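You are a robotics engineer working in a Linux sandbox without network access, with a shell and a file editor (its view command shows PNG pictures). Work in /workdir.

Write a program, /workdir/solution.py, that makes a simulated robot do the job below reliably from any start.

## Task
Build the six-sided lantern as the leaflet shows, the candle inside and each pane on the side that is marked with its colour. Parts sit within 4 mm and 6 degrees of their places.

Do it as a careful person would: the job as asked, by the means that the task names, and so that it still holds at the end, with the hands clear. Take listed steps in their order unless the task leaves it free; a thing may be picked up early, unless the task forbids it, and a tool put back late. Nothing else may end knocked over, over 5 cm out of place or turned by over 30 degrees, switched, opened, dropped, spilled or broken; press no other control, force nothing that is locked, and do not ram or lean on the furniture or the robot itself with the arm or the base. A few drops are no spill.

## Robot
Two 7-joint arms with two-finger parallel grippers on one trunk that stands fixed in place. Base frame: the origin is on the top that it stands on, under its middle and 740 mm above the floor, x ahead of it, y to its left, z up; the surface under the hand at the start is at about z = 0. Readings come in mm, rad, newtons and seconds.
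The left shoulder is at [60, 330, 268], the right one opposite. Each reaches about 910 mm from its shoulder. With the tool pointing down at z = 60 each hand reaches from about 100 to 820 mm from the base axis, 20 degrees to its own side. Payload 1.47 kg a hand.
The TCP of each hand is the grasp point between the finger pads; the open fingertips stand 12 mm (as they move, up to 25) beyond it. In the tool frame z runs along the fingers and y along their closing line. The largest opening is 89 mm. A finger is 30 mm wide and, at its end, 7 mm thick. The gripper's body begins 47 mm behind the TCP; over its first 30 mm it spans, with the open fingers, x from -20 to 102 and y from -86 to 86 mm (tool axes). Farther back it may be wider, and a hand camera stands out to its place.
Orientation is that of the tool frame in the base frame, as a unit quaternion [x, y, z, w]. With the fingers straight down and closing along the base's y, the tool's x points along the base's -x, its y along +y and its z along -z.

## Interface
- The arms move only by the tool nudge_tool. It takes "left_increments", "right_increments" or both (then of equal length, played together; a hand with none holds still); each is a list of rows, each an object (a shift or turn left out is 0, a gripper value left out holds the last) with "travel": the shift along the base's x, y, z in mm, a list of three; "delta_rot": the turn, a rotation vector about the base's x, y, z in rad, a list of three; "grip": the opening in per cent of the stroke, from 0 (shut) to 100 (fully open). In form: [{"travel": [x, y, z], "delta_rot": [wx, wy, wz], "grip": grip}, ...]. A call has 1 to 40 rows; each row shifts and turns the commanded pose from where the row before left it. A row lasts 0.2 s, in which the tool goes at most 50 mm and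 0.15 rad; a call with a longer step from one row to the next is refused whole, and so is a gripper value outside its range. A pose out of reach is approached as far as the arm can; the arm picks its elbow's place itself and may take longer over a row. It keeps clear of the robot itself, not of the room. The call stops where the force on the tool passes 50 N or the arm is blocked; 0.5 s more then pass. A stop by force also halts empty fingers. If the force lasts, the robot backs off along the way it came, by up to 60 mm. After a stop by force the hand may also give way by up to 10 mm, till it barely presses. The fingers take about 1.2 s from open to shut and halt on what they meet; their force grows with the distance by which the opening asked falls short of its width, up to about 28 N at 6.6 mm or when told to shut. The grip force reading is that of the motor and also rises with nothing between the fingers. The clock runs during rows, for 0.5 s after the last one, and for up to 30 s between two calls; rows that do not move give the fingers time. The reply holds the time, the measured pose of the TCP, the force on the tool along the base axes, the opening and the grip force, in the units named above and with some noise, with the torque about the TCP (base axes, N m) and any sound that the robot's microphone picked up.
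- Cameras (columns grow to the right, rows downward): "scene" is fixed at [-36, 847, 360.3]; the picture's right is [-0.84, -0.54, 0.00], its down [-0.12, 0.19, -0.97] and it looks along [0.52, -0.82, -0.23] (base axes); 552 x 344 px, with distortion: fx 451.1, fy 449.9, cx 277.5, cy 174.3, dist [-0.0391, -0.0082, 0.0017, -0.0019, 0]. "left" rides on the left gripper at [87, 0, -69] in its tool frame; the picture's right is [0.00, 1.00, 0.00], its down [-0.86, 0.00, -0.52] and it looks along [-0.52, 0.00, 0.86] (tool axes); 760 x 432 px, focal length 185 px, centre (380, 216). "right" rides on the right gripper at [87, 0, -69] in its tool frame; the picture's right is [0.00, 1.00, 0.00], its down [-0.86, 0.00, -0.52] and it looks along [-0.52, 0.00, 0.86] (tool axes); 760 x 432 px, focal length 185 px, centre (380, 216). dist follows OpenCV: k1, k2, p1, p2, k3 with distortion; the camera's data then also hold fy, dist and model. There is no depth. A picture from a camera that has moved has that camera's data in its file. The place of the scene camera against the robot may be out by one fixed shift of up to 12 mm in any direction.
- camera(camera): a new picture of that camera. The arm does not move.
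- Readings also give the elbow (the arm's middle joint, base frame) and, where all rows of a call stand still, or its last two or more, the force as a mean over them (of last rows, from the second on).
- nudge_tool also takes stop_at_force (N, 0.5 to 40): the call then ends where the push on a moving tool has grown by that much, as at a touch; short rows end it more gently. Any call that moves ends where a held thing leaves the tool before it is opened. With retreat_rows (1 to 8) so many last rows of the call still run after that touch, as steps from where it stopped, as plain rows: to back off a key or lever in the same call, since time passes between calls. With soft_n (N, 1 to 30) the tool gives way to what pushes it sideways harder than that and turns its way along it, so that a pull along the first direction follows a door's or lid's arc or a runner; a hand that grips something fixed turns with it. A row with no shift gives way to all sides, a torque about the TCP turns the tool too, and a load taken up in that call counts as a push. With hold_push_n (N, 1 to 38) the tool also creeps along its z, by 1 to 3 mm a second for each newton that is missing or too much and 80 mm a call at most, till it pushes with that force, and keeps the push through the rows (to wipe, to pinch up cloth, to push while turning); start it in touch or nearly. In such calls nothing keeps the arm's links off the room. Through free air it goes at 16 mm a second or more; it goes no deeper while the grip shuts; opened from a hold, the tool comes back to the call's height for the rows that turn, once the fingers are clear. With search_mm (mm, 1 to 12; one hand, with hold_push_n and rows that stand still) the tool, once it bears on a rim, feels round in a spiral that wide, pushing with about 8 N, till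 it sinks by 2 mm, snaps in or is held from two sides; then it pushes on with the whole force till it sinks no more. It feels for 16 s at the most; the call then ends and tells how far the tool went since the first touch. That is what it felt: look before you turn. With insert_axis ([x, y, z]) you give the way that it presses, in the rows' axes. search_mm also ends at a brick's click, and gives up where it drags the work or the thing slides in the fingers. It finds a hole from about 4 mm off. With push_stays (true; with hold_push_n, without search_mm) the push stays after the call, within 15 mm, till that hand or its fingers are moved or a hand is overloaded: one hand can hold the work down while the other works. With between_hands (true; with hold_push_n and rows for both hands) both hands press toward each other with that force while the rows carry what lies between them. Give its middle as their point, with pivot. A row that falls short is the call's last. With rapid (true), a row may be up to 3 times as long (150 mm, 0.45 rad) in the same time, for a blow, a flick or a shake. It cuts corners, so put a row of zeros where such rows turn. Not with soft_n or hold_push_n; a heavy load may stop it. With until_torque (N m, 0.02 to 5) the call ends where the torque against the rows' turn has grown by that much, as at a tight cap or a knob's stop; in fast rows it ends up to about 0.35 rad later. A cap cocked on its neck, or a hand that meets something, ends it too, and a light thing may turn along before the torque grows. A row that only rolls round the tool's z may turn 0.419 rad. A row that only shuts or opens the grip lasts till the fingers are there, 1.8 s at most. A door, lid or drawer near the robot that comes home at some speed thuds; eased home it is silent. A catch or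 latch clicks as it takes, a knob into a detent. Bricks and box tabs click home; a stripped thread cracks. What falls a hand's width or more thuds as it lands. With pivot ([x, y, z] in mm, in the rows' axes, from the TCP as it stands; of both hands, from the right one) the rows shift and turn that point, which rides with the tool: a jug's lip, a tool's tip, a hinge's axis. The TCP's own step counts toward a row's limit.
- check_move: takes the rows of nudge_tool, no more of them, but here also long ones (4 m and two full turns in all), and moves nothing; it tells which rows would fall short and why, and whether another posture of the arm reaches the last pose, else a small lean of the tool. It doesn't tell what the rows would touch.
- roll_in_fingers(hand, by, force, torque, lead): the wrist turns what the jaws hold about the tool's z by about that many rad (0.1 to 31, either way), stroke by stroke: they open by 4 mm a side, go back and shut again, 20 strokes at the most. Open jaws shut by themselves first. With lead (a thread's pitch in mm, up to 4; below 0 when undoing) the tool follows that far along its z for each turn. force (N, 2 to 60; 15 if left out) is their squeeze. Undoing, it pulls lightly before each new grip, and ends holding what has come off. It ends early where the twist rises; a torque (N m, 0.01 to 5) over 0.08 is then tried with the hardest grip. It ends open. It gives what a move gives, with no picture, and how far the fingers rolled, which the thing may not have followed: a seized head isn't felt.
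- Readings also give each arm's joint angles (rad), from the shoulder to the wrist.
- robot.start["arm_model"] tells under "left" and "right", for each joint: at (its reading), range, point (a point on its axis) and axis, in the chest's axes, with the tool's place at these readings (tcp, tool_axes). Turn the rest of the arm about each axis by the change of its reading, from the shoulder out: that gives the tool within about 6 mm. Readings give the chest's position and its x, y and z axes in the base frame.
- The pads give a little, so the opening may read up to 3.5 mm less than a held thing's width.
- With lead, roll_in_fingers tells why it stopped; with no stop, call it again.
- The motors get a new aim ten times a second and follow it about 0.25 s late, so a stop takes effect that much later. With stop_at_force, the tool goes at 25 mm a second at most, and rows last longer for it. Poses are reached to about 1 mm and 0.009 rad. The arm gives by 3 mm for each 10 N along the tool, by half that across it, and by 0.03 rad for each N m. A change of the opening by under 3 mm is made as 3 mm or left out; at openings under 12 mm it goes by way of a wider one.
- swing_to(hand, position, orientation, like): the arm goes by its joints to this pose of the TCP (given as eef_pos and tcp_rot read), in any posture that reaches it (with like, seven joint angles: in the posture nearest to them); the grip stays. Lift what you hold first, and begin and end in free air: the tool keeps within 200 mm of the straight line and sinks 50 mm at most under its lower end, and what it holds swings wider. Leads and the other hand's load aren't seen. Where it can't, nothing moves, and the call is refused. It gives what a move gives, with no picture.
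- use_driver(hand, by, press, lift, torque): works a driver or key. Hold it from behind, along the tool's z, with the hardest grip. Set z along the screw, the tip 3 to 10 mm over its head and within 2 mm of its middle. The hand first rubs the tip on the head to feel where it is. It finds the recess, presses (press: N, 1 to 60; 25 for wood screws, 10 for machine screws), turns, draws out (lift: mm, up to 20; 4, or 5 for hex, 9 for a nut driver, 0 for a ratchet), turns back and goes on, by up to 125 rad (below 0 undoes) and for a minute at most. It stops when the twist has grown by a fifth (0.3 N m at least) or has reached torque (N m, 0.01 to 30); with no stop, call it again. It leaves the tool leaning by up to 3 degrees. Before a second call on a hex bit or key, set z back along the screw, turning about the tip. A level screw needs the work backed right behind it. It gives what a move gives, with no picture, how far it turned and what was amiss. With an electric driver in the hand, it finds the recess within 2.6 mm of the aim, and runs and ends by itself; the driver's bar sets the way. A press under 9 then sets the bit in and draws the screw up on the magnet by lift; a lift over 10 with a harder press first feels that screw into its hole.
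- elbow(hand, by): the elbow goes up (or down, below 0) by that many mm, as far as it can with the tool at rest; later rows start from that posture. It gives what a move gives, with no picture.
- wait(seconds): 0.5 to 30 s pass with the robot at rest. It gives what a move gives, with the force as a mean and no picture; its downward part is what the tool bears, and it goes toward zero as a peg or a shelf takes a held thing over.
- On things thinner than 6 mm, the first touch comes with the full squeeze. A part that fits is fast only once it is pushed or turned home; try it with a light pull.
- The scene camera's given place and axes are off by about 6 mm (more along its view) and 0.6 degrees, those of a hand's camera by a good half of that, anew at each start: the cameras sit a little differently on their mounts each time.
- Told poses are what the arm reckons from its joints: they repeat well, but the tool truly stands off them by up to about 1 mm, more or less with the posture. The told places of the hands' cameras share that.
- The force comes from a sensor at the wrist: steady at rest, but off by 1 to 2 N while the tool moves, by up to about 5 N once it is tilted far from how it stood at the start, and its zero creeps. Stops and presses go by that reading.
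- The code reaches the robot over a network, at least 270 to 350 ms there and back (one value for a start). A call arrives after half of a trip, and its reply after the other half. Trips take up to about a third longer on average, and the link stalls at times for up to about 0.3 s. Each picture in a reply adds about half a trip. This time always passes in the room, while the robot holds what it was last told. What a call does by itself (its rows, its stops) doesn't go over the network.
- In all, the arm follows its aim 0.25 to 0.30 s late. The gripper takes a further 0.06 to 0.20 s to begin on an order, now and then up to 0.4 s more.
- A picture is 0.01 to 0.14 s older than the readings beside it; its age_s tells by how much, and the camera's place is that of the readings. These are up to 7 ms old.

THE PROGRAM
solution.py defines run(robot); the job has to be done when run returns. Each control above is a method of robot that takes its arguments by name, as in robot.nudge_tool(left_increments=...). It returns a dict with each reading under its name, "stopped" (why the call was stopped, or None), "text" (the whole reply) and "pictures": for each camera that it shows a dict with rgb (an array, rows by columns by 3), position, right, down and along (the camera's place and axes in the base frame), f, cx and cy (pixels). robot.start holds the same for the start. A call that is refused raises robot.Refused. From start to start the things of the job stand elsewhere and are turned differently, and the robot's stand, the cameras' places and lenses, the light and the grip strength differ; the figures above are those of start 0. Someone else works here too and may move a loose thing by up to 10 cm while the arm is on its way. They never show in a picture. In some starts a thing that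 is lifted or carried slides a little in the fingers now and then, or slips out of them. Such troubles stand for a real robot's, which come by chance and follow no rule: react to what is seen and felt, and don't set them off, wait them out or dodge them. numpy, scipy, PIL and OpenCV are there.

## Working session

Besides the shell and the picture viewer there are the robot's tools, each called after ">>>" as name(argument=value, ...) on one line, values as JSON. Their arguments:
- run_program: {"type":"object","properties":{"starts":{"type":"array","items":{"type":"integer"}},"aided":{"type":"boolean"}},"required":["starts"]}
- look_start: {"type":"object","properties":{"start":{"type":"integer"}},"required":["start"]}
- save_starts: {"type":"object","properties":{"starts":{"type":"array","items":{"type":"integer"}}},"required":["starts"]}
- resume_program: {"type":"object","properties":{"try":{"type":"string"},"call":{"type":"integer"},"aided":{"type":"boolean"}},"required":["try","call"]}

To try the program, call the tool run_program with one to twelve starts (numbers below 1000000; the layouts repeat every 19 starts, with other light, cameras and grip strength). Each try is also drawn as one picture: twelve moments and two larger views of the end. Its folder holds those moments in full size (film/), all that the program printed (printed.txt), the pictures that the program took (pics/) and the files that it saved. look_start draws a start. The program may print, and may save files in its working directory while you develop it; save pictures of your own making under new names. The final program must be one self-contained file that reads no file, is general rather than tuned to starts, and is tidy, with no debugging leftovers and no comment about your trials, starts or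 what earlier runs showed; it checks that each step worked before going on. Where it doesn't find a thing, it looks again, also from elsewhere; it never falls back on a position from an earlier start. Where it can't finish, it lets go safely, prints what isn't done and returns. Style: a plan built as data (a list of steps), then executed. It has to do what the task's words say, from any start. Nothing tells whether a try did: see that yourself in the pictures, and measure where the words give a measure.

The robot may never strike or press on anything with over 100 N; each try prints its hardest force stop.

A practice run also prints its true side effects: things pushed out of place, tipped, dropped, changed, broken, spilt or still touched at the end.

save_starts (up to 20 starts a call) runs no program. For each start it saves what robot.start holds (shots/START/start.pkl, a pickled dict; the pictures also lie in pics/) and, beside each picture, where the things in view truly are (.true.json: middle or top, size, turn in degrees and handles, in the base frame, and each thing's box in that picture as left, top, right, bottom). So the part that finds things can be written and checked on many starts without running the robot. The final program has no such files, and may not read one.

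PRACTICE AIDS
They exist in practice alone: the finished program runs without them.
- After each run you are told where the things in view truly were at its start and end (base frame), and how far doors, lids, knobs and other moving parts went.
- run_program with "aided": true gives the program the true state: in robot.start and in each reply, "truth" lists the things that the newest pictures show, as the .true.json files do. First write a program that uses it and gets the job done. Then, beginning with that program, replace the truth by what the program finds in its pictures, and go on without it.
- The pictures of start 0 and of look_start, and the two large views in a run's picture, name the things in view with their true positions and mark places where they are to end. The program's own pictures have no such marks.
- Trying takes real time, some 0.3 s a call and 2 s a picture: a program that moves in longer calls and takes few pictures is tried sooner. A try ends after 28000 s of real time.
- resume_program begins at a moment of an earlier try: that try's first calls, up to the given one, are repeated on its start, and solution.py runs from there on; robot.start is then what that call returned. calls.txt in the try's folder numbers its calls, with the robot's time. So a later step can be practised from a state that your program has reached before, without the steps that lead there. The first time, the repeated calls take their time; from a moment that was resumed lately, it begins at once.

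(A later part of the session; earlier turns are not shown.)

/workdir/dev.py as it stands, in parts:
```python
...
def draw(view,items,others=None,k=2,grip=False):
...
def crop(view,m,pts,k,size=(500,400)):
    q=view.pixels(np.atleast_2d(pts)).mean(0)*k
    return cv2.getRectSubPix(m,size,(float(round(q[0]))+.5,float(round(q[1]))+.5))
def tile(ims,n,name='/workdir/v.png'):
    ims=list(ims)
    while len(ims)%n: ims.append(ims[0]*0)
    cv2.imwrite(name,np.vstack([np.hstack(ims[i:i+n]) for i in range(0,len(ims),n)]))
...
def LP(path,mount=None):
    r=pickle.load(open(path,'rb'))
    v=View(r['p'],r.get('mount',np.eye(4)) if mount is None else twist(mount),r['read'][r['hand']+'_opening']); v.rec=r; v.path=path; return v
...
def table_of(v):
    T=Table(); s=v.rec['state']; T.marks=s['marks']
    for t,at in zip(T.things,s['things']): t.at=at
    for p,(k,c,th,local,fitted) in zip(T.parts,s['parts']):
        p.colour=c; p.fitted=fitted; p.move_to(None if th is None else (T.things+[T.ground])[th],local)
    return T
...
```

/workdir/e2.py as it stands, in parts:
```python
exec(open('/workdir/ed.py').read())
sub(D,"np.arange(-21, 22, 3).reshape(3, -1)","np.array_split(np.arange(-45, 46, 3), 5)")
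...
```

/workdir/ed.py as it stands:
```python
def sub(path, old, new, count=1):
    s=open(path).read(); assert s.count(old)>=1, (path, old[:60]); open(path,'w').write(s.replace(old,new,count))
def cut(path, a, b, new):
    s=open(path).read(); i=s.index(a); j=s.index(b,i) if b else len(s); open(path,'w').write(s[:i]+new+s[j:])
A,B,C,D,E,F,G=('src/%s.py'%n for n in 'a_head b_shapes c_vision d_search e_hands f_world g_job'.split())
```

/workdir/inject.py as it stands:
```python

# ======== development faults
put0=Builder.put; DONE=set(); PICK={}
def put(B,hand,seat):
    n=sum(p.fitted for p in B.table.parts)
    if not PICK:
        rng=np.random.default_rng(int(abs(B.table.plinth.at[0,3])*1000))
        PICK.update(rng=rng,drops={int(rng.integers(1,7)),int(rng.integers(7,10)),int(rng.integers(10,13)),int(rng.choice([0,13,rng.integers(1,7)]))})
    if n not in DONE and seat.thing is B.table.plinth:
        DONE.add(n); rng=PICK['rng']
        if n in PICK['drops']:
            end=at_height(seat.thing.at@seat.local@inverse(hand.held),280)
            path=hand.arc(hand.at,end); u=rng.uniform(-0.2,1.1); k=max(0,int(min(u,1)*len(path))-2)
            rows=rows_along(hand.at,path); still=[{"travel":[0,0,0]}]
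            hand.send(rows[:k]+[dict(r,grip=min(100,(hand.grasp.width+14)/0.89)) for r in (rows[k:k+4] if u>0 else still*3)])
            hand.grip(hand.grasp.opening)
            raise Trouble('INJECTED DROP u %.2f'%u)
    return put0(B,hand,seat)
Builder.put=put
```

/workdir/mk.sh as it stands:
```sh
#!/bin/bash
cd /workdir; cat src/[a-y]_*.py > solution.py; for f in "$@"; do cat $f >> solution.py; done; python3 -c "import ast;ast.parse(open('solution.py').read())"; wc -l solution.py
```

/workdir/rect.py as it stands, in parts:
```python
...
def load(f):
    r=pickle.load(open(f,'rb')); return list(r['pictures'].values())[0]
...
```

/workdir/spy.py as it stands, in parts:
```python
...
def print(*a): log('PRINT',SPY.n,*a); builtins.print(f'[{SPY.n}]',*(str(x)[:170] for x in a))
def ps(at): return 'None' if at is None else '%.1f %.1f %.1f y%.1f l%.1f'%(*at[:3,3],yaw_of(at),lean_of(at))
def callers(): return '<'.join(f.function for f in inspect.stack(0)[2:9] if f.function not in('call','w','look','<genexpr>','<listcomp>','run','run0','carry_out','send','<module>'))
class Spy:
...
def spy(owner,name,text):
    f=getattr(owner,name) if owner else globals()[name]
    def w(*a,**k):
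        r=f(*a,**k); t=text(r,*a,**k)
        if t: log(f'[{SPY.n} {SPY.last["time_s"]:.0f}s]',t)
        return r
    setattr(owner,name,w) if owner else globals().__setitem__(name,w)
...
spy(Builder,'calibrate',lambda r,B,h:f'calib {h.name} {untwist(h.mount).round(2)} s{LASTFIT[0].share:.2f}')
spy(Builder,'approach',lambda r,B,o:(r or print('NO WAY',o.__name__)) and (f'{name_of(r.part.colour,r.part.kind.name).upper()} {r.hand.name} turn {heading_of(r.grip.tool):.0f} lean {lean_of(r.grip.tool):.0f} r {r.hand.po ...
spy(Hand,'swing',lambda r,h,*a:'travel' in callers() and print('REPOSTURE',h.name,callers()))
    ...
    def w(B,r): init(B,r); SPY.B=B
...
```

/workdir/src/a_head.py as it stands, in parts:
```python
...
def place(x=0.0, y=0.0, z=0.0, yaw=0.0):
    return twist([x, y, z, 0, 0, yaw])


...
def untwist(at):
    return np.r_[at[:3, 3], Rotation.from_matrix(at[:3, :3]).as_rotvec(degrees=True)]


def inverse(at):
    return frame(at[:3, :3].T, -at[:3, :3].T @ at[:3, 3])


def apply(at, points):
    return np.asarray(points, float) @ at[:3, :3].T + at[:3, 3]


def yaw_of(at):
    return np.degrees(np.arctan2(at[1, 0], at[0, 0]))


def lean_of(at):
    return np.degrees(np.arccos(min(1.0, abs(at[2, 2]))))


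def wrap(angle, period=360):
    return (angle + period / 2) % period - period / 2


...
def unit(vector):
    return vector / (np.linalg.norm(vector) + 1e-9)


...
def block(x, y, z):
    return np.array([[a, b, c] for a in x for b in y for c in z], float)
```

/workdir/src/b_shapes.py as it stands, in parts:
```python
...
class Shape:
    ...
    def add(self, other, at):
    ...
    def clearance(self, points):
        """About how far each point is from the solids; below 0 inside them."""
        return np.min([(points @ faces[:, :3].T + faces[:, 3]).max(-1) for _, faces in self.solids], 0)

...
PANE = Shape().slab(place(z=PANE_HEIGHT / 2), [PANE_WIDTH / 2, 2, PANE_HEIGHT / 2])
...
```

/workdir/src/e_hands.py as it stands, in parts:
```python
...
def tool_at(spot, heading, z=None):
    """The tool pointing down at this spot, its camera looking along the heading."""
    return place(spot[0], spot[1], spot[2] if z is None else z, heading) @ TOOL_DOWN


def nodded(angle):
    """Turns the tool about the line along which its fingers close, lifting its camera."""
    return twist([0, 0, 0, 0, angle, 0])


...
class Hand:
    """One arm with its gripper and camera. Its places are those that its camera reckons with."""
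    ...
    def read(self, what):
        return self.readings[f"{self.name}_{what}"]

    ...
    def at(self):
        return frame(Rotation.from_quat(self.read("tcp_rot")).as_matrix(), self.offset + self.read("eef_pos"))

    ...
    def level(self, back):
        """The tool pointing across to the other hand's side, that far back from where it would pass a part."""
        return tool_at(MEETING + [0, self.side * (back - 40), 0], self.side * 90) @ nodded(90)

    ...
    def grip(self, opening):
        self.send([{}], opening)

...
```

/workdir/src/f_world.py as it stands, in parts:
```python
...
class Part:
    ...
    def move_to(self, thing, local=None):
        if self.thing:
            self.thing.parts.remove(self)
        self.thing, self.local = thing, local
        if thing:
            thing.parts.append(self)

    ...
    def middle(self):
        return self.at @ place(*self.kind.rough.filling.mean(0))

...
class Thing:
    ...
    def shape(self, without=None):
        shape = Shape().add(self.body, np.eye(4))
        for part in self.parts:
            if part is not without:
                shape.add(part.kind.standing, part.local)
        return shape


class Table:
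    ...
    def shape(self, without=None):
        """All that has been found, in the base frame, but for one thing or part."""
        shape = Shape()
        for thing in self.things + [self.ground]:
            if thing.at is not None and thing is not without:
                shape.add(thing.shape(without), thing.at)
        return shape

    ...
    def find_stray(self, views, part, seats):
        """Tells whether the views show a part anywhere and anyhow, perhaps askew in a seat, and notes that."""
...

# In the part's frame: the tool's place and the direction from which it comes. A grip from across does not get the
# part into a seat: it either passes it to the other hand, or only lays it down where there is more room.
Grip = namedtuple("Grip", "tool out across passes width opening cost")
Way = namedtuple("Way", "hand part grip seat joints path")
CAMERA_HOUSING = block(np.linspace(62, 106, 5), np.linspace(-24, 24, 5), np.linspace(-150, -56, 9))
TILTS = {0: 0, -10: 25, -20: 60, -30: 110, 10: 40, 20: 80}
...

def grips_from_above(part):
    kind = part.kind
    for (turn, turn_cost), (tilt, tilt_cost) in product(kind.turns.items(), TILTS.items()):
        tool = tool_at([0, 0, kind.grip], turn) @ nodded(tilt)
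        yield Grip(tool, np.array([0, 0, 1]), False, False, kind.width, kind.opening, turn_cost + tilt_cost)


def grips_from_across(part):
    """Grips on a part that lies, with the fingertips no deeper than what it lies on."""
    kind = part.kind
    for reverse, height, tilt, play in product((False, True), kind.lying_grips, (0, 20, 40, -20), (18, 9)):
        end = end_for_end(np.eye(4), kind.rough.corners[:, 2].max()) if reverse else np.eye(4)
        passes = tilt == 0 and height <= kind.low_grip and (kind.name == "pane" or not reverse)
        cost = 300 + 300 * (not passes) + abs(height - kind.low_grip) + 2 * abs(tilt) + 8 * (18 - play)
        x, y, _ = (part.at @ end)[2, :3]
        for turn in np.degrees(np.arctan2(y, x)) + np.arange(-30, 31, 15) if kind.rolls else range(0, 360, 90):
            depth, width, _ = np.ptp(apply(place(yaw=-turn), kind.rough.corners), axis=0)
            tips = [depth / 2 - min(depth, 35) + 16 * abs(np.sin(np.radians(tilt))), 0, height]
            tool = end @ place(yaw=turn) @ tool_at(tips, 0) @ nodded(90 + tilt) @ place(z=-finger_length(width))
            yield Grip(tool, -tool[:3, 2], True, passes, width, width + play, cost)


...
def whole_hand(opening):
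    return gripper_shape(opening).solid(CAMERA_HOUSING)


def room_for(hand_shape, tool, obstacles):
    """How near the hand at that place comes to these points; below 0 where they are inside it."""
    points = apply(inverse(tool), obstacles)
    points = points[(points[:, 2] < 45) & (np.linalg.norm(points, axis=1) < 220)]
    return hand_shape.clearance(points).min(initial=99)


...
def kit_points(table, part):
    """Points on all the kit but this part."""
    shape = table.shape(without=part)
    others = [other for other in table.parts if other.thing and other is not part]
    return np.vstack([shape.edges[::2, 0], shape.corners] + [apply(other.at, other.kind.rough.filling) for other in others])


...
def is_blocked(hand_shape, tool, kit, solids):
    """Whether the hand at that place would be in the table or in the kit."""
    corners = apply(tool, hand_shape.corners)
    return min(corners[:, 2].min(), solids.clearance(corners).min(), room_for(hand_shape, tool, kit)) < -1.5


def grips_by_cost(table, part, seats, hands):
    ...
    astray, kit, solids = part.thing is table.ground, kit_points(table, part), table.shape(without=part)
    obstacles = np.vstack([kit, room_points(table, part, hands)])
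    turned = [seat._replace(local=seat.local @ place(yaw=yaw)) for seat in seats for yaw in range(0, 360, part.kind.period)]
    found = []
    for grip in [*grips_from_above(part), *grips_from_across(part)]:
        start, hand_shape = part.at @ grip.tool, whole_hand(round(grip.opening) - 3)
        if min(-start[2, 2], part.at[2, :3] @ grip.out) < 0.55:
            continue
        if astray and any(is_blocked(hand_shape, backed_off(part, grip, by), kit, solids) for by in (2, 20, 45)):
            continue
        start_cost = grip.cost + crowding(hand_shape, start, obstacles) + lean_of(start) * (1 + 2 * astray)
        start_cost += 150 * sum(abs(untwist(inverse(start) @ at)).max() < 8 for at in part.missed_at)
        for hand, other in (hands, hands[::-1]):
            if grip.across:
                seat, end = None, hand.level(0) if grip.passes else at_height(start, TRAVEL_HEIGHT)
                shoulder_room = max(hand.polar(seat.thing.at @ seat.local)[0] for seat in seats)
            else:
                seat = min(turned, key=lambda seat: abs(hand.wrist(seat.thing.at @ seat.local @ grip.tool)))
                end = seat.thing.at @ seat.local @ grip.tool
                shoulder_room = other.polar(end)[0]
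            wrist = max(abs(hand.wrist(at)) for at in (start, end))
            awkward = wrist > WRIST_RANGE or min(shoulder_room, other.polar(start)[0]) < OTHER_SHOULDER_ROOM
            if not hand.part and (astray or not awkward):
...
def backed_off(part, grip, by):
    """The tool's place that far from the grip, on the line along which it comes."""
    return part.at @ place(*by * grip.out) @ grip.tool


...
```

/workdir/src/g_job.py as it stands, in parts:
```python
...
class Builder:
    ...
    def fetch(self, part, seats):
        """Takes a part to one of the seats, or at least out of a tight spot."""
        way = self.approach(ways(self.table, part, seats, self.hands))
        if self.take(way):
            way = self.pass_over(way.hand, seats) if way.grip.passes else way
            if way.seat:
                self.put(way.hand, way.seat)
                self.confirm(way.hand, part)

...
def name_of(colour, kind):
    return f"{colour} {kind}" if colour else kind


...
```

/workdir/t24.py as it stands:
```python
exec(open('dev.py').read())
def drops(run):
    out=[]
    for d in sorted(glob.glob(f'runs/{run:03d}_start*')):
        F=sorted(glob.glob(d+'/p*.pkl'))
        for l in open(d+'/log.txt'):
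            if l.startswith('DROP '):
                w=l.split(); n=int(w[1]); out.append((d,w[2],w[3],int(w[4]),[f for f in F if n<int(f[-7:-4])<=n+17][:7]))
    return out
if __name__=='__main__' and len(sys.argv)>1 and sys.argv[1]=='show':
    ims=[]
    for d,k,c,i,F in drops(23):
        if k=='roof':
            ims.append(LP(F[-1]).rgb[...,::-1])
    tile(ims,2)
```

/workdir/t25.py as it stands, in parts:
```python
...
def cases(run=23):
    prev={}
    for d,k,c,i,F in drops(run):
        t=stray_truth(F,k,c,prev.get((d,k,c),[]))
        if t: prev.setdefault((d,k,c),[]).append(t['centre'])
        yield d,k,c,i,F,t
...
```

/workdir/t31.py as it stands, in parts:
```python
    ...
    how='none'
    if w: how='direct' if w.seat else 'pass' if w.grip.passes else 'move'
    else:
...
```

View /workdir/v.png

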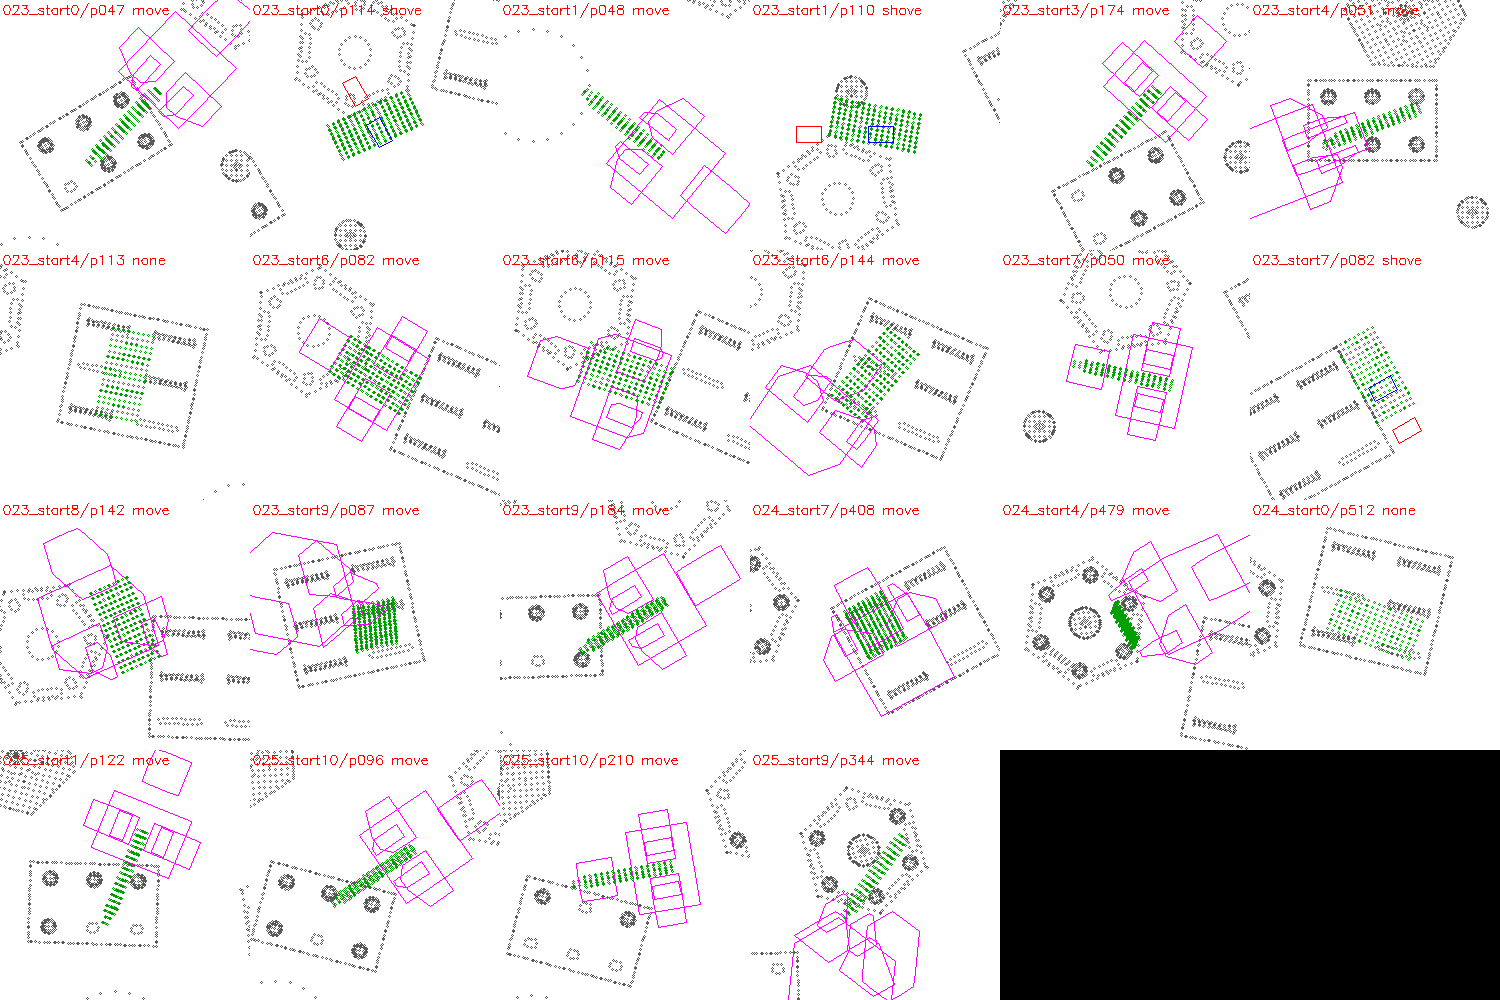

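```bash
cd /workdir && cat > e3.py <<'EOF'
exec(open('/workdir/ed.py').read())
cut(F,"# In the part's frame: the tool","Way = namedtuple",'''# In the part's frame: the tool's place and the direction from which it comes. A grip serves to "seat" the part, to
# "pass" it to the other hand, or only to "move" it to where there is more room.
Grip = namedtuple("Grip", "tool out across purpose width opening cost")
''')
cut(F,"def grips_from_above(part):","def grips_from_across",'''def grips_from_above(part):
    kind, up = part.kind, np.array([0, 0, 1])
    for (turn, turn_cost), (tilt, tilt_cost) in product(kind.turns.items(), TILTS.items()):
        tool = tool_at([0, 0, kind.grip], turn) @ nodded(tilt)
        yield Grip(tool, up, False, "seat", kind.width, kind.opening, turn_cost + tilt_cost)
        for shift in (0, 7, -7, 14, -14, 21, -21) if kind.name == "pane" and part.thing.name == "table" else ():
            yield Grip(place(shift, 0, 16) @ tool, up, False, "move", kind.width, 14, 400 + 3 * abs(shift) + tilt_cost)


''')
sub(F,'''        x, y, _ = (part.at @ end)[2, :3]
''','''        (x, y, _), up = (part.at @ end)[2, :3], part.at[2, :3]
''')
sub(F,'''yield Grip(tool, -tool[:3, 2], True, passes, width, width + play, cost)''',
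'''out = unit(up - up @ tool[:3, 1] * tool[:3, 1])
            yield Grip(tool, out, True, "pass" if passes else "move", width, width + play, cost)''')
sub(F,'''        if astray and any(is_blocked(hand_shape, backed_off(part, grip, by), kit, solids) for by in (2, 20, 45)):
''','''        stages = [(hand_shape, 2), (whole_hand(round(grip.width)), 2), (hand_shape, 20), (hand_shape, 45)]
        if astray and any(is_blocked(shape, backed_off(part, grip, by), kit, solids) for shape, by in stages):
''')
sub(F,'''            if grip.across:
                seat, end = None, hand.level(0) if grip.passes else''','''            if grip.purpose != "seat":
                seat, end = None, hand.level(0) if grip.purpose == "pass" else''')
sub(G,"if way.grip.passes else way",'if way.grip.purpose == "pass" else way')
sub('t31.py',"'pass' if w.grip.passes else 'move'","w.grip.purpose")
sub('spy.py',"""spy(Builder,'approach',lambda r,B,o:(r or print('NO WAY',o.__name__)) and (f'{name_of(r.part.colour,r.part.kind.name).upper()} {r.hand.name} turn""",
"""ap0=Builder.approach
def ap(B,o):
    try: r=ap0(B,o)
    except NoWay: print('NO WAY',o.__name__); raise
    if r.grip and r.part.thing is B.table.ground: print('WAY',r.grip.purpose,r.hand.name,'cost %.0f lean %.0f'%(r.grip.cost,lean_of(r.part.at@r.grip.tool)))
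    return r
Builder.approach=ap
spy(Builder,'approach',lambda r,B,o:(f'{name_of(r.part.colour,r.part.kind.name).upper()} {r.hand.name} turn""")
sub('spy.py',"'carry_out',","'carry_out','ap','advance','make_move',")
EOF
python3 e3.py; python3 t31.py | tail -24 | cut -c1-110; ./mk.sh inject.py spy.py
```

```text
023_start0/p114.pkl pane [357.  39.  14.] lean 89 shove left None 0.5s
023_start1/p048.pkl post [ 10. 215.  10.] lean 90 move left (684, 20) 1.4s
023_start1/p110.pkl pane [318.  51.  13.] lean 86 shove left None 0.4s
023_start3/p174.pkl post [298. 140.  12.] lean 90 move left (666, 0) 1.3s
023_start4/p051.pkl post [311. 262.  32.] lean 88 move left (785, 42) 1.1s
023_start4/p113.pkl pane [ 266. -183.   27.] lean 87 none None None 3.7s
023_start6/p082.pkl pane [ 354. -149.   19.] lean 70 move right (640, 0) 0.4s
023_start6/p115.pkl pane [ 321. -135.   14.] lean 80 move right (651, 12) 0.5s
023_start6/p144.pkl pane [ 305. -234.   28.] lean 89 move right (684, 24) 0.2s
023_start7/p050.pkl post [311. -71.   9.] lean 90 move right (633, 0) 1.4s
023_start7/p082.pkl pane [ 455. -384.    4.] lean 90 shove right None 0.7s
023_start8/p096.pkl pane [302. -61.  76.] lean 5 move right (502, 20) 0.3s
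023_start8/p142.pkl pane [375.  25.  17.] lean 81 move left (818, 51) 0.2s
023_start9/p087.pkl pane [ 361. -240.   70.] lean 30 move left (724, 21) 0.2s
023_start9/p118.pkl pane [ 395. -129.   75.] lean 30 move right (463, 30) 0.4s
023_start9/p184.pkl post [244. 126.  19.] lean 77 move left (622, 13) 1.5s
024_start7/p408.pkl pane [ 393. -249.   67.] lean 36 move right (695, 34) 0.4s
024_start4/p479.pkl pane [347. -32.  78.] lean 8 move right (735, 44) 0.3s
024_start0/p512.pkl pane [ 427. -127.   27.] lean 89 none None None 0.7s
025_start1/p122.pkl post [275. 318.  31.] lean 90 move left (666, 0) 1.4s
025_start10/p096.pkl post [263. 206.  23.] lean 75 move left (644, 15) 1.5s
025_start10/p210.pkl post [281. 213.  11.] lean 90 move left (644, 0) 1.2s
025_start9/p344.pkl post [378.  61.  32.] lean 89 move left (724, 47) 1.2s
{'move': 19, 'pass': 24, 'shove': 3, 'direct': 6, 'none': 2}
1955 solution.py
```

```bash
cd /workdir && cat > t38.py <<'EOF'
exec(open('dev.py').read())
class R: start=pickle.load(open('shots/0/start.pkl','rb'))
rd=dict(R.start); H=Hand(R,'left',rd),Hand(R,'right',rd)
F=sorted(glob.glob('runs/024_start4/p*.pkl')); f=[f for f in F if int(f[-7:-4])>=479][0]
v=LP(f); T=table_of(v); part=T.ground.parts[0]
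print(untwist(inverse(T.plinth.at)@part.at).round(1), apply(inverse(T.plinth.at)@part.at,block([-25.5,25.5],[0],[0,108])).round())
print([t for t in v.rec['truth'] if t['name'].endswith('pane') and t['tilt']>3])
kit,solids=kit_points(T,part),T.shape(without=part)
for g in grips_from_above(part):
    if abs(lean_of(g.tool))<1:
        t=backed_off(part,g,2); sh=whole_hand(round(g.opening)-3)
        print(g.purpose,g.tool[:3,3].round(),'%.1f %.1f'%(solids.clearance(apply(t,sh.corners)).min(),room_for(sh,t,kit)))
V=[LP(x) for x in F if 455<int(x[-7:-4])<479][:3]
tile([crop(u,draw(u,[(PANE,part.at)],None,4),part.middle[:3,3],4,(500,500)) for u in V],3)
EOF
python3 t38.py
```

```text
[-39.8 -34.4  24.   -4.9   9.4 154.8] [[-17. -45.  26.]
 [-20. -31. 133.]
 [-63. -24.  22.]
 [-67. -10. 129.]]
[]
seat [ 0.  0. 90.] -2.7 -2.0
move [  0.   0. 106.] 0.3 -1.9
move [  7.   0. 106.] -5.6 -6.5
move [ -7.   0. 106.] -3.1 -3.0
move [ 14.   0. 106.] -4.8 -6.8
move [-14.   0. 106.] -0.1 -5.6
move [ 21.   0. 106.] 1.9 -6.8
move [-21.   0. 106.] 5.6 -5.6
seat [ 0.  0. 90.] -2.7 -2.0
move [  0.   0. 106.] 0.3 -1.9
move [  7.   0. 106.] -5.6 -6.5
move [ -7.   0. 106.] -3.1 -3.0
move [ 14.   0. 106.] -4.8 -6.8
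move [-14.   0. 106.] -0.1 -5.6
move [ 21.   0. 106.] 1.9 -6.8
move [-21.   0. 106.] 5.6 -5.6
```

View /workdir/v.png

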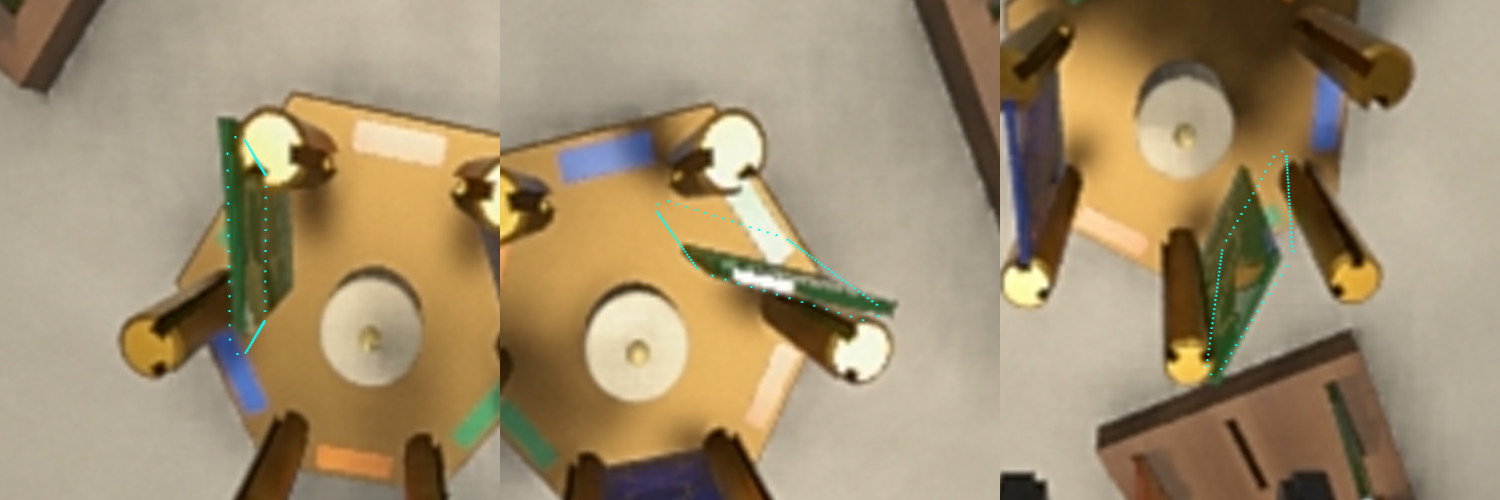

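```bash
cd /workdir && cat t26.py; cat drop.py | head -40
```

```text
exec(open('t25.py').read())
import time
MID=dict(post=62,pane=54,candle=34,roof=51)
ims=[]; found_before={}; OUT=[]
for d,k,c,i,F,t in cases():
    if len(sys.argv)>1 and k not in sys.argv[1:]: continue
    if not t: continue
    V=[LP(f) for f in F]; T=table_of(V[0]); part=T.parts[i]; t0=time.time()
    for j,at in found_before.get(d,{}).items(): T.parts[j].move_to(T.ground,at)
    f=T.find_stray(V,part,[apply(part.home.thing.at@part.home.local,[0,0,MID[k]+8])])
    if not f: print(d[9:],k,c,t['centre'],t['tilt'],'NONE'); continue
    err=np.linalg.norm(apply(f.at,[0,0,MID[k]])-t['centre'])
    OUT.append((F[0],i,f.at,err))
    if err<8: found_before.setdefault(d,{})[i]=f.at
    if err>4 or k in('post','candle'):
        print(d[9:],k,c,t['centre'],t['tilt'],'err %.1f tilt %.0f s %.2f n %d'%(err,np.degrees(np.arccos(f.at[2,2])),f.share,f.count),'%.1fs'%(time.time()-t0))
        shape=part.kind.rough; others=T.shape()
        v=best_views(V,shape,f.at,others,1)[0]
        ims.append(crop(v,draw(v,[(shape,f.at)],others,2.5),apply(f.at,[0,0,MID[k]]),2.5,(240,240)))
tile(ims,7); pickle.dump(OUT,open('strays.pkl','wb'))

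def run0(robot):
    B=Builder(robot); B.survey(); T=B.table
    rng=np.random.default_rng(int(abs(T.plinth.at[0,3])*1000))
    def around(hand,spot,tag):
        for wrist in (100,0,-100):
            h=hand.polar(place(*spot[:2]))[1]+180-hand.side*wrist
            g=tool_at(np.r_[spot[:2],0]+30*place(yaw=h)[:3,0],h,280)
            try:
                if wrist==100: B.bring(hand,[g])
                else: hand.travel(g)
            except Trouble as t: print(t); continue
            hand.look()
    steps=[PLAN[1],PLAN[7],PLAN[8],PLAN[9],PLAN[1],PLAN[0],PLAN[-1]]
    T.parts[0].fitted=False
    for step in steps:
        try:
            fs=T.free_seats
            T.free_seats=lambda st:[Seat(T.plinth,at,st.depth) for at in st.seats]
            way=B.choose(step); h=way.hand; B.take(way)
            end=at_height(way.path[-1],280); u=rng.uniform(-0.1,1.0)
            path=h.arc(h.at,end); n=max(1,int(u*len(path)))
            rows=rows_along(h.at,path); k=max(0,n-2)
            rows=rows[:k]+[dict(r,grip=min(100,(way.part.kind.width+14)/0.89)) for r in rows[k:k+4]]
            h.send(rows); h.part=None; h.grip(way.part.kind.opening); robot.wait(seconds=2)
            log('DROP',SPY.n,step.kind,step.colour,T.parts.index(way.part),h.at[:3,3].round())
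            around(h,h.at[:3,3],'a')
            B.look_over(LOOK_OUTS[0])
            print('DROPPED',step.kind,step.colour,strays())
        except Trouble as t: print('trouble',t)
```

```bash
cd /workdir && cat t25.py | head -40; cat > mkset.py <<'EOF'
# collects look_for sequences that ended with a stray into strayset.pkl
exec(open('dev.py').read())
import re
KEY=dict(post='post',pane='pane',candle='votive',roof='roof'); MID=dict(post=62,pane=54,candle=34,roof=51)
OUT=[]
exec(open('t25.py').read().split("if __name__")[0].split('\n',1)[1]) if 0 else None
def num(f): return int(re.findall(r'p(\d+).pkl',f)[0])
for d in sorted(x for a in sys.argv[1:] for x in glob.glob(f'runs/{a}_start*')):
    F=sorted(glob.glob(d+'/p*.pkl'),key=num); R=[pickle.load(open(f,'rb')) for f in F]; groups=[]; last=''
    for f,r in zip(F,R):
        t=r['tag']
        if 'look_for' in t and ('look_round' in t or 'look_over' in t):
            if 'look_round' in t and 'look_round' not in last or 'look_for' not in last: groups.append([])
            groups[-1].append((f,r))
        last=t
    seen=set()
    for g in groups:
        if len(g)<4: continue
        st=g[-1][1]['state']; lost=[i for i,p in enumerate(st['parts']) if p[2] is None]
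        if len(lost)!=1: continue
        i=lost[0]; k=st['parts'][i][0]; T=table_of(LP(g[-1][0]))
        known=[apply(p.at,[0,0,MID[k]]) for p in T.parts if p.thing and p.kind.name==k]
        tr={tuple(t['centre']):t for f,r in g for t in r['truth'] or [] if t['name'].endswith(KEY[k]) and min([np.linalg.norm(c-t['centre']) for c in known],default=99)>7}
        if len(tr)!=1: print(g[0][0],k,'truth?',list(tr)); continue
        t=list(tr.values())[0]
        if tuple(t['centre']) in seen: continue
        seen.add(tuple(t['centre'])); OUT.append(([f for f,r in g][:7],g[-1][0],i,t))
print(len(OUT)); pickle.dump(OUT,open('strayset.pkl','wb'))
EOF
python3 mkset.py 024 025
```

```text
exec(open('t24.py').read())
KEY=dict(post='post',pane='pane',candle='votive',roof='roof')
def stray_truth(F,k,c,prev):
    T=[t for f in F for t in pickle.load(open(f,'rb'))['truth'] if t['name'].endswith(KEY[k]) and (c=='None' or t['name'].startswith(c))]
    T=[t for t in T if all(np.linalg.norm(np.subtract(t['centre'],p))>12 for p in prev)]
    return max(T,key=lambda t:t['tilt']) if T else None
def cases(run=23):
    prev={}
    for d,k,c,i,F in drops(run):
        t=stray_truth(F,k,c,prev.get((d,k,c),[]))
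        if t: prev.setdefault((d,k,c),[]).append(t['centre'])
        yield d,k,c,i,F,t
if len(sys.argv)>1 and sys.argv[1]=='tones':
    ims=[]
    for d,k,c,i,F,t in cases():
        if k!=sys.argv[2]: continue
        V=[LP(f) for f in F]; p=np.array([t['centre']],float)
        V=sorted([v for v in V if v.shows(p,Shape(),Shape()).all()],key=lambda v:np.linalg.norm(v.camera[:3,3]-p))[:1]
        for v in V:
            m=cv2.resize(v.rgb[...,::-1],None,fx=2.5,fy=2.5,interpolation=cv2.INTER_CUBIC)
            L=v.tones.likeness(dict(post='brass',candle='cream',roof='brass').get(k,c)); L=cv2.resize(np.uint8(255*np.dstack([L]*3)),None,fx=2.5,fy=2.5)
            ims+=[crop(v,m,p,2.5,(220,220)),crop(v,L,p,2.5,(220,220))]
    tile(ims,8)
runs/024_start4/p596.pkl pane truth? [(336.0, -31.0, 76.0), (288.0, -143.0, 26.0)]
runs/024_start7/p558.pkl pane truth? [(371.0, -262.0, 65.0), (396.0, -247.0, 62.0)]
runs/024_start7/p582.pkl pane truth? [(371.0, -263.0, 65.0), (396.0, -247.0, 62.0)]
runs/025_start1/p105.pkl post truth? [(273.0, 318.0, 31.0), (270.0, 294.0, 71.0)]
runs/025_start8/p095.pkl post truth? [(218.0, 467.0, 70.0), (92.0, -7.0, 9.0)]
38
```

```bash
cd /workdir && cat > t39.py <<'EOF'
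exec(open('t25.py').read().split("if len(sys.argv)>1 and sys.argv[1]=='tones'")[0])
import time
from multiprocessing import Pool
MID=dict(post=62,pane=54,candle=34,roof=51)
if not os.path.exists('set23.pkl'):
    pickle.dump([(F,F[0],i,t) for d,k,c,i,F,t in cases() if t],open('set23.pkl','wb'))
S=pickle.load(open('set23.pkl','rb'))+pickle.load(open('strayset.pkl','rb'))
OLD=pickle.load(open('strays.pkl','rb'))
def one(n):
    F,fs,i,t=S[n]; V=[LP(f) for f in F]; T=table_of(LP(fs)); part=T.parts[i]; k=part.kind.name; t0=time.time()
    for f,j,at,err in OLD:
        if f.split('/')[1]==fs.split('/')[1] and f<fs and err<8 and j!=i: T.parts[j].move_to(T.ground,at)
    part.move_to(None)
    if not T.find_stray(V,part,[part.home]): return n,None,f'{n} {fs[5:]} {k} {t["centre"]} {t["tilt"]} NONE',None
    at=part.at; err=np.linalg.norm(apply(at,[0,0,MID[k]])-t['centre']); tilt=np.degrees(np.arccos(np.clip(at[2,2],-1,1)))
    dt=abs(tilt-t['tilt']) if k!='pane' else abs(lean_of(at)-min(t['tilt'],180-t['tilt']))
    dy=abs(wrap(yaw_of(at)-t['yaw'],180)) if k=='pane' else 0
    v=part.views[0]; im=crop(v,draw(v,[(part.kind.rough,at)],T.shape(without=part),3),apply(at,[0,0,MID[k]]),3,(300,300)); cv2.putText(im,str(n),(3,16),0,.6,(0,0,255),2)
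    return n,(err,dt,dy),f'{n} {fs[5:]} {k} {t["centre"]} {t["tilt"]} err {err:.1f} dt {dt:.1f} dy {dy:.1f} {time.time()-t0:.0f}s',im
if __name__=='__main__':
    with Pool(2) as P: R=P.map(one,[int(a) for a in sys.argv[1:]] or range(len(S)),1)
    bad=[r for r in R if r[1] is None or r[1][0]>4.5 or r[1][1]>5 or r[1][2]>5 or len(sys.argv)>1]
    for r in bad: print(r[2])
    print(len(R),'bad',len(bad),'median',np.median([r[1] for r in R if r[1]],0))
    if any(r[3] is not None for r in bad): tile([r[3] for r in bad if r[3] is not None],5)
EOF
export OMP_NUM_THREADS=1 OPENBLAS_NUM_THREADS=1; time python3 t39.py
```

```text
1 023_start0/p081.pkl pane [365.0, -273.0, 26.0] 90 err 1.8 dt 0.0 dy 86.0 3s
6 023_start0/p247.pkl roof [499.0, 142.0, 65.0] 12 err 5.6 dt 0.7 dy 0.0 3s
12 023_start3/p076.pkl pane [309.0, -242.0, 50.0] 90 err 2.4 dt 0.0 dy 50.6 3s
16 023_start3/p203.pkl candle [308.0, 93.0, 19.0] 90 err 4.2 dt 7.3 dy 0.0 3s
17 023_start3/p234.pkl roof [469.0, 295.0, 51.0] 0 err 5.8 dt 4.1 dy 0.0 3s
23 023_start4/p207.pkl candle [241.0, 27.0, 19.0] 90 err 17.0 dt 0.0 dy 0.0 3s
24 023_start4/p239.pkl roof [480.0, 219.0, 51.0] 0 err 6.0 dt 5.9 dy 0.0 3s
30 023_start6/p210.pkl candle [189.0, 234.0, 19.0] 90 NONE
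31 023_start6/p240.pkl roof [649.0, 302.0, 51.0] 0 NONE
33 023_start7/p082.pkl pane [459.0, -387.0, 2.0] 90 err 5.7 dt 0.0 dy 0.4 3s
36 023_start7/p178.pkl post [289.0, 62.0, 18.0] 99 err 6.1 dt 9.0 dy 0.0 3s
37 023_start7/p210.pkl candle [156.0, -337.0, 19.0] 90 NONE
50 023_start9/p218.pkl candle [274.0, 55.0, 19.0] 90 NONE
51 023_start9/p254.pkl roof [455.0, 137.0, 66.0] 12 err 5.9 dt 0.1 dy 0.0 3s
59 024_start4/p475.pkl pane [336.0, -31.0, 76.0] 0 err 10.0 dt 5.7 dy 2.7 3s
62 024_start7/p426.pkl pane [391.0, -253.0, 67.0] 31 err 15.3 dt 2.4 dy 0.6 3s
63 024_start7/p450.pkl pane [388.0, -255.0, 68.0] 27 err 8.8 dt 1.4 dy 0.8 3s
64 024_start7/p474.pkl pane [384.0, -256.0, 68.0] 26 err 9.9 dt 1.2 dy 0.3 3s
65 024_start7/p498.pkl pane [378.0, -260.0, 68.0] 26 err 9.0 dt 1.5 dy 0.2 3s
66 024_start7/p522.pkl pane [372.0, -263.0, 68.0] 27 err 11.8 dt 1.7 dy 0.5 3s
67 024_start7/p546.pkl pane [365.0, -266.0, 68.0] 27 err 13.6 dt 2.6 dy 0.4 3s
90 bad 21 median [2.27 0.   0.03]
real	2m23.809s
user	4m36.959s
sys	0m5.184s
```

View /workdir/v.png

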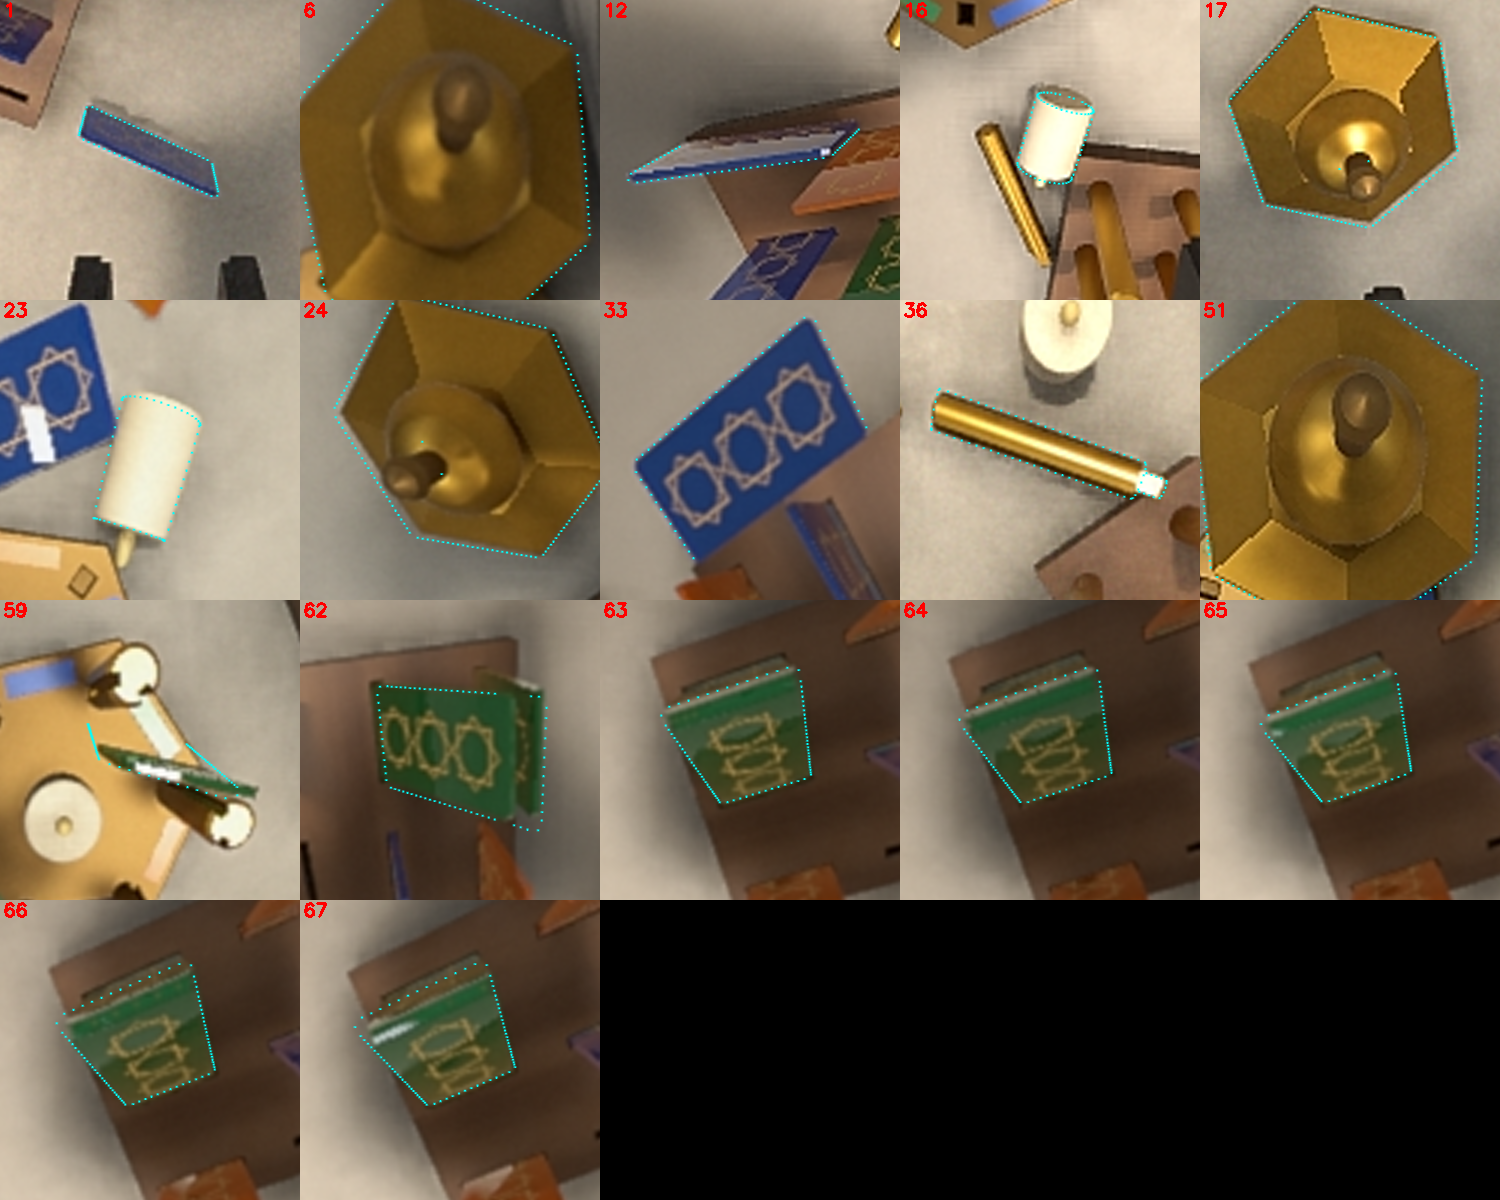

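```bash
cd /workdir && for d in runs/01[4-9]_* runs/02[0-5]_*; do l=$(grep -h "held thing left" $d/printed.txt | grep -v "close_on\|INJECT" | grep stopped | head -3 | sed 's/stopped in row//; s/the held thing left the tool; the comma//' | cut -c1-120); [ -n "$l" ] && echo "$d" && echo "$l"; done 2>/dev/null | head -70; ls -d runs/01[4-9]_* runs/02[0-5]_* | wc -l
```

```text
runs/014_start3
   [185] stopped  6 (left hand): nded pose is now the 
TROUBLE 185 gripped the left arm did not get there ( 6 (left hand): nded pose is now the measured one)
runs/015_start10
   [95] stopped  4 (left hand): nded pose is now the 
runs/015_start7
   [274] stopped  5 (right hand): nded pose is now the
TROUBLE 278 slipped the right arm did not get there ( 5 (right hand): nded pose is now the measured one)
runs/022_start25
[154] stopped follow<glide<rise<take  5 (left hand): n [300.0, 155.2, 202.9]
[154] post: the left arm did not get there ( 5 (left hand): nded pose is now the measured one)
runs/022_start28
[361] stopped follow<travel<offer<put  13 (right hand): the held thing left the tool; the comm [420.3, 7.2, 279.6]
[361] green pane: the right arm did not get there ( 13 (right hand): nded pose is now the measured one)
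runs/022_start32
[181] stopped follow<glide<rise<take  6 (left hand): n [132.8, 102.0, 209.7]
[181] post: the left arm did not get there ( 6 (left hand): nded pose is now the measured one)
runs/023_start1
[168] stopped follow<glide<rise<take  5 (left hand): n [209.9, 358.8, 195.9]
[168] trouble the left arm did not get there ( 5 (left hand): nded pose is now the measured one)
runs/024_start0
[118] stopped follow<travel<offer<put<put<put_back  8 (left hand): n [320.7, 252.7, 289.7]
[320] stopped follow<travel<offer<put<put  15 (left hand):  [360.8, 95.2, 279.6]
[320] post: the left arm did not get there ( 15 (left hand): nded pose is now the measured one)
runs/024_start7
[78] stopped follow<travel<inspect<put<advance  11 (left hand):  [420.3, 54.5, 309.7]
[78] post: the left arm did not get there ( 11 (left hand): nded pose is now the measured one)
runs/025_start1
[447] stopped follow<glide<rise<take<fetch  15 (right hand): the held thing left the tool; the comm [285.2, -63.0, 262.8
[447] green pane: the right arm did not get there ( 15 (right hand): nded pose is now the measured one)
[582] stopped follow<glide<rise<take<fetch  1 (right hand):  [456.9, -40.7, 50.7]
runs/025_start2
[212] stopped follow<glide<rise<take<fetch  8 (left hand): n [293.6, 421.4, 241.0]
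[212] post: the left arm did not get there ( 8 (left hand): nded pose is now the measured one)
runs/025_start5
[186] stopped follow<travel<offer<put<put<fetch  7 (left hand): n [306.7, 321.4, 279.9]
[186] post: the left arm did not get there ( 7 (left hand): nded pose is now the measured one)
[750] stopped follow<glide<rise<take<fetch  3 (left hand): n [445.7, 414.4, 150.3]
runs/025_start9
[104] stopped follow<glide<rise<take<fetch  12 (left hand):  [340.3, 135.0, 223.2]
[104] post: the left arm did not get there ( 12 (left hand): nded pose is now the measured one)
57
```

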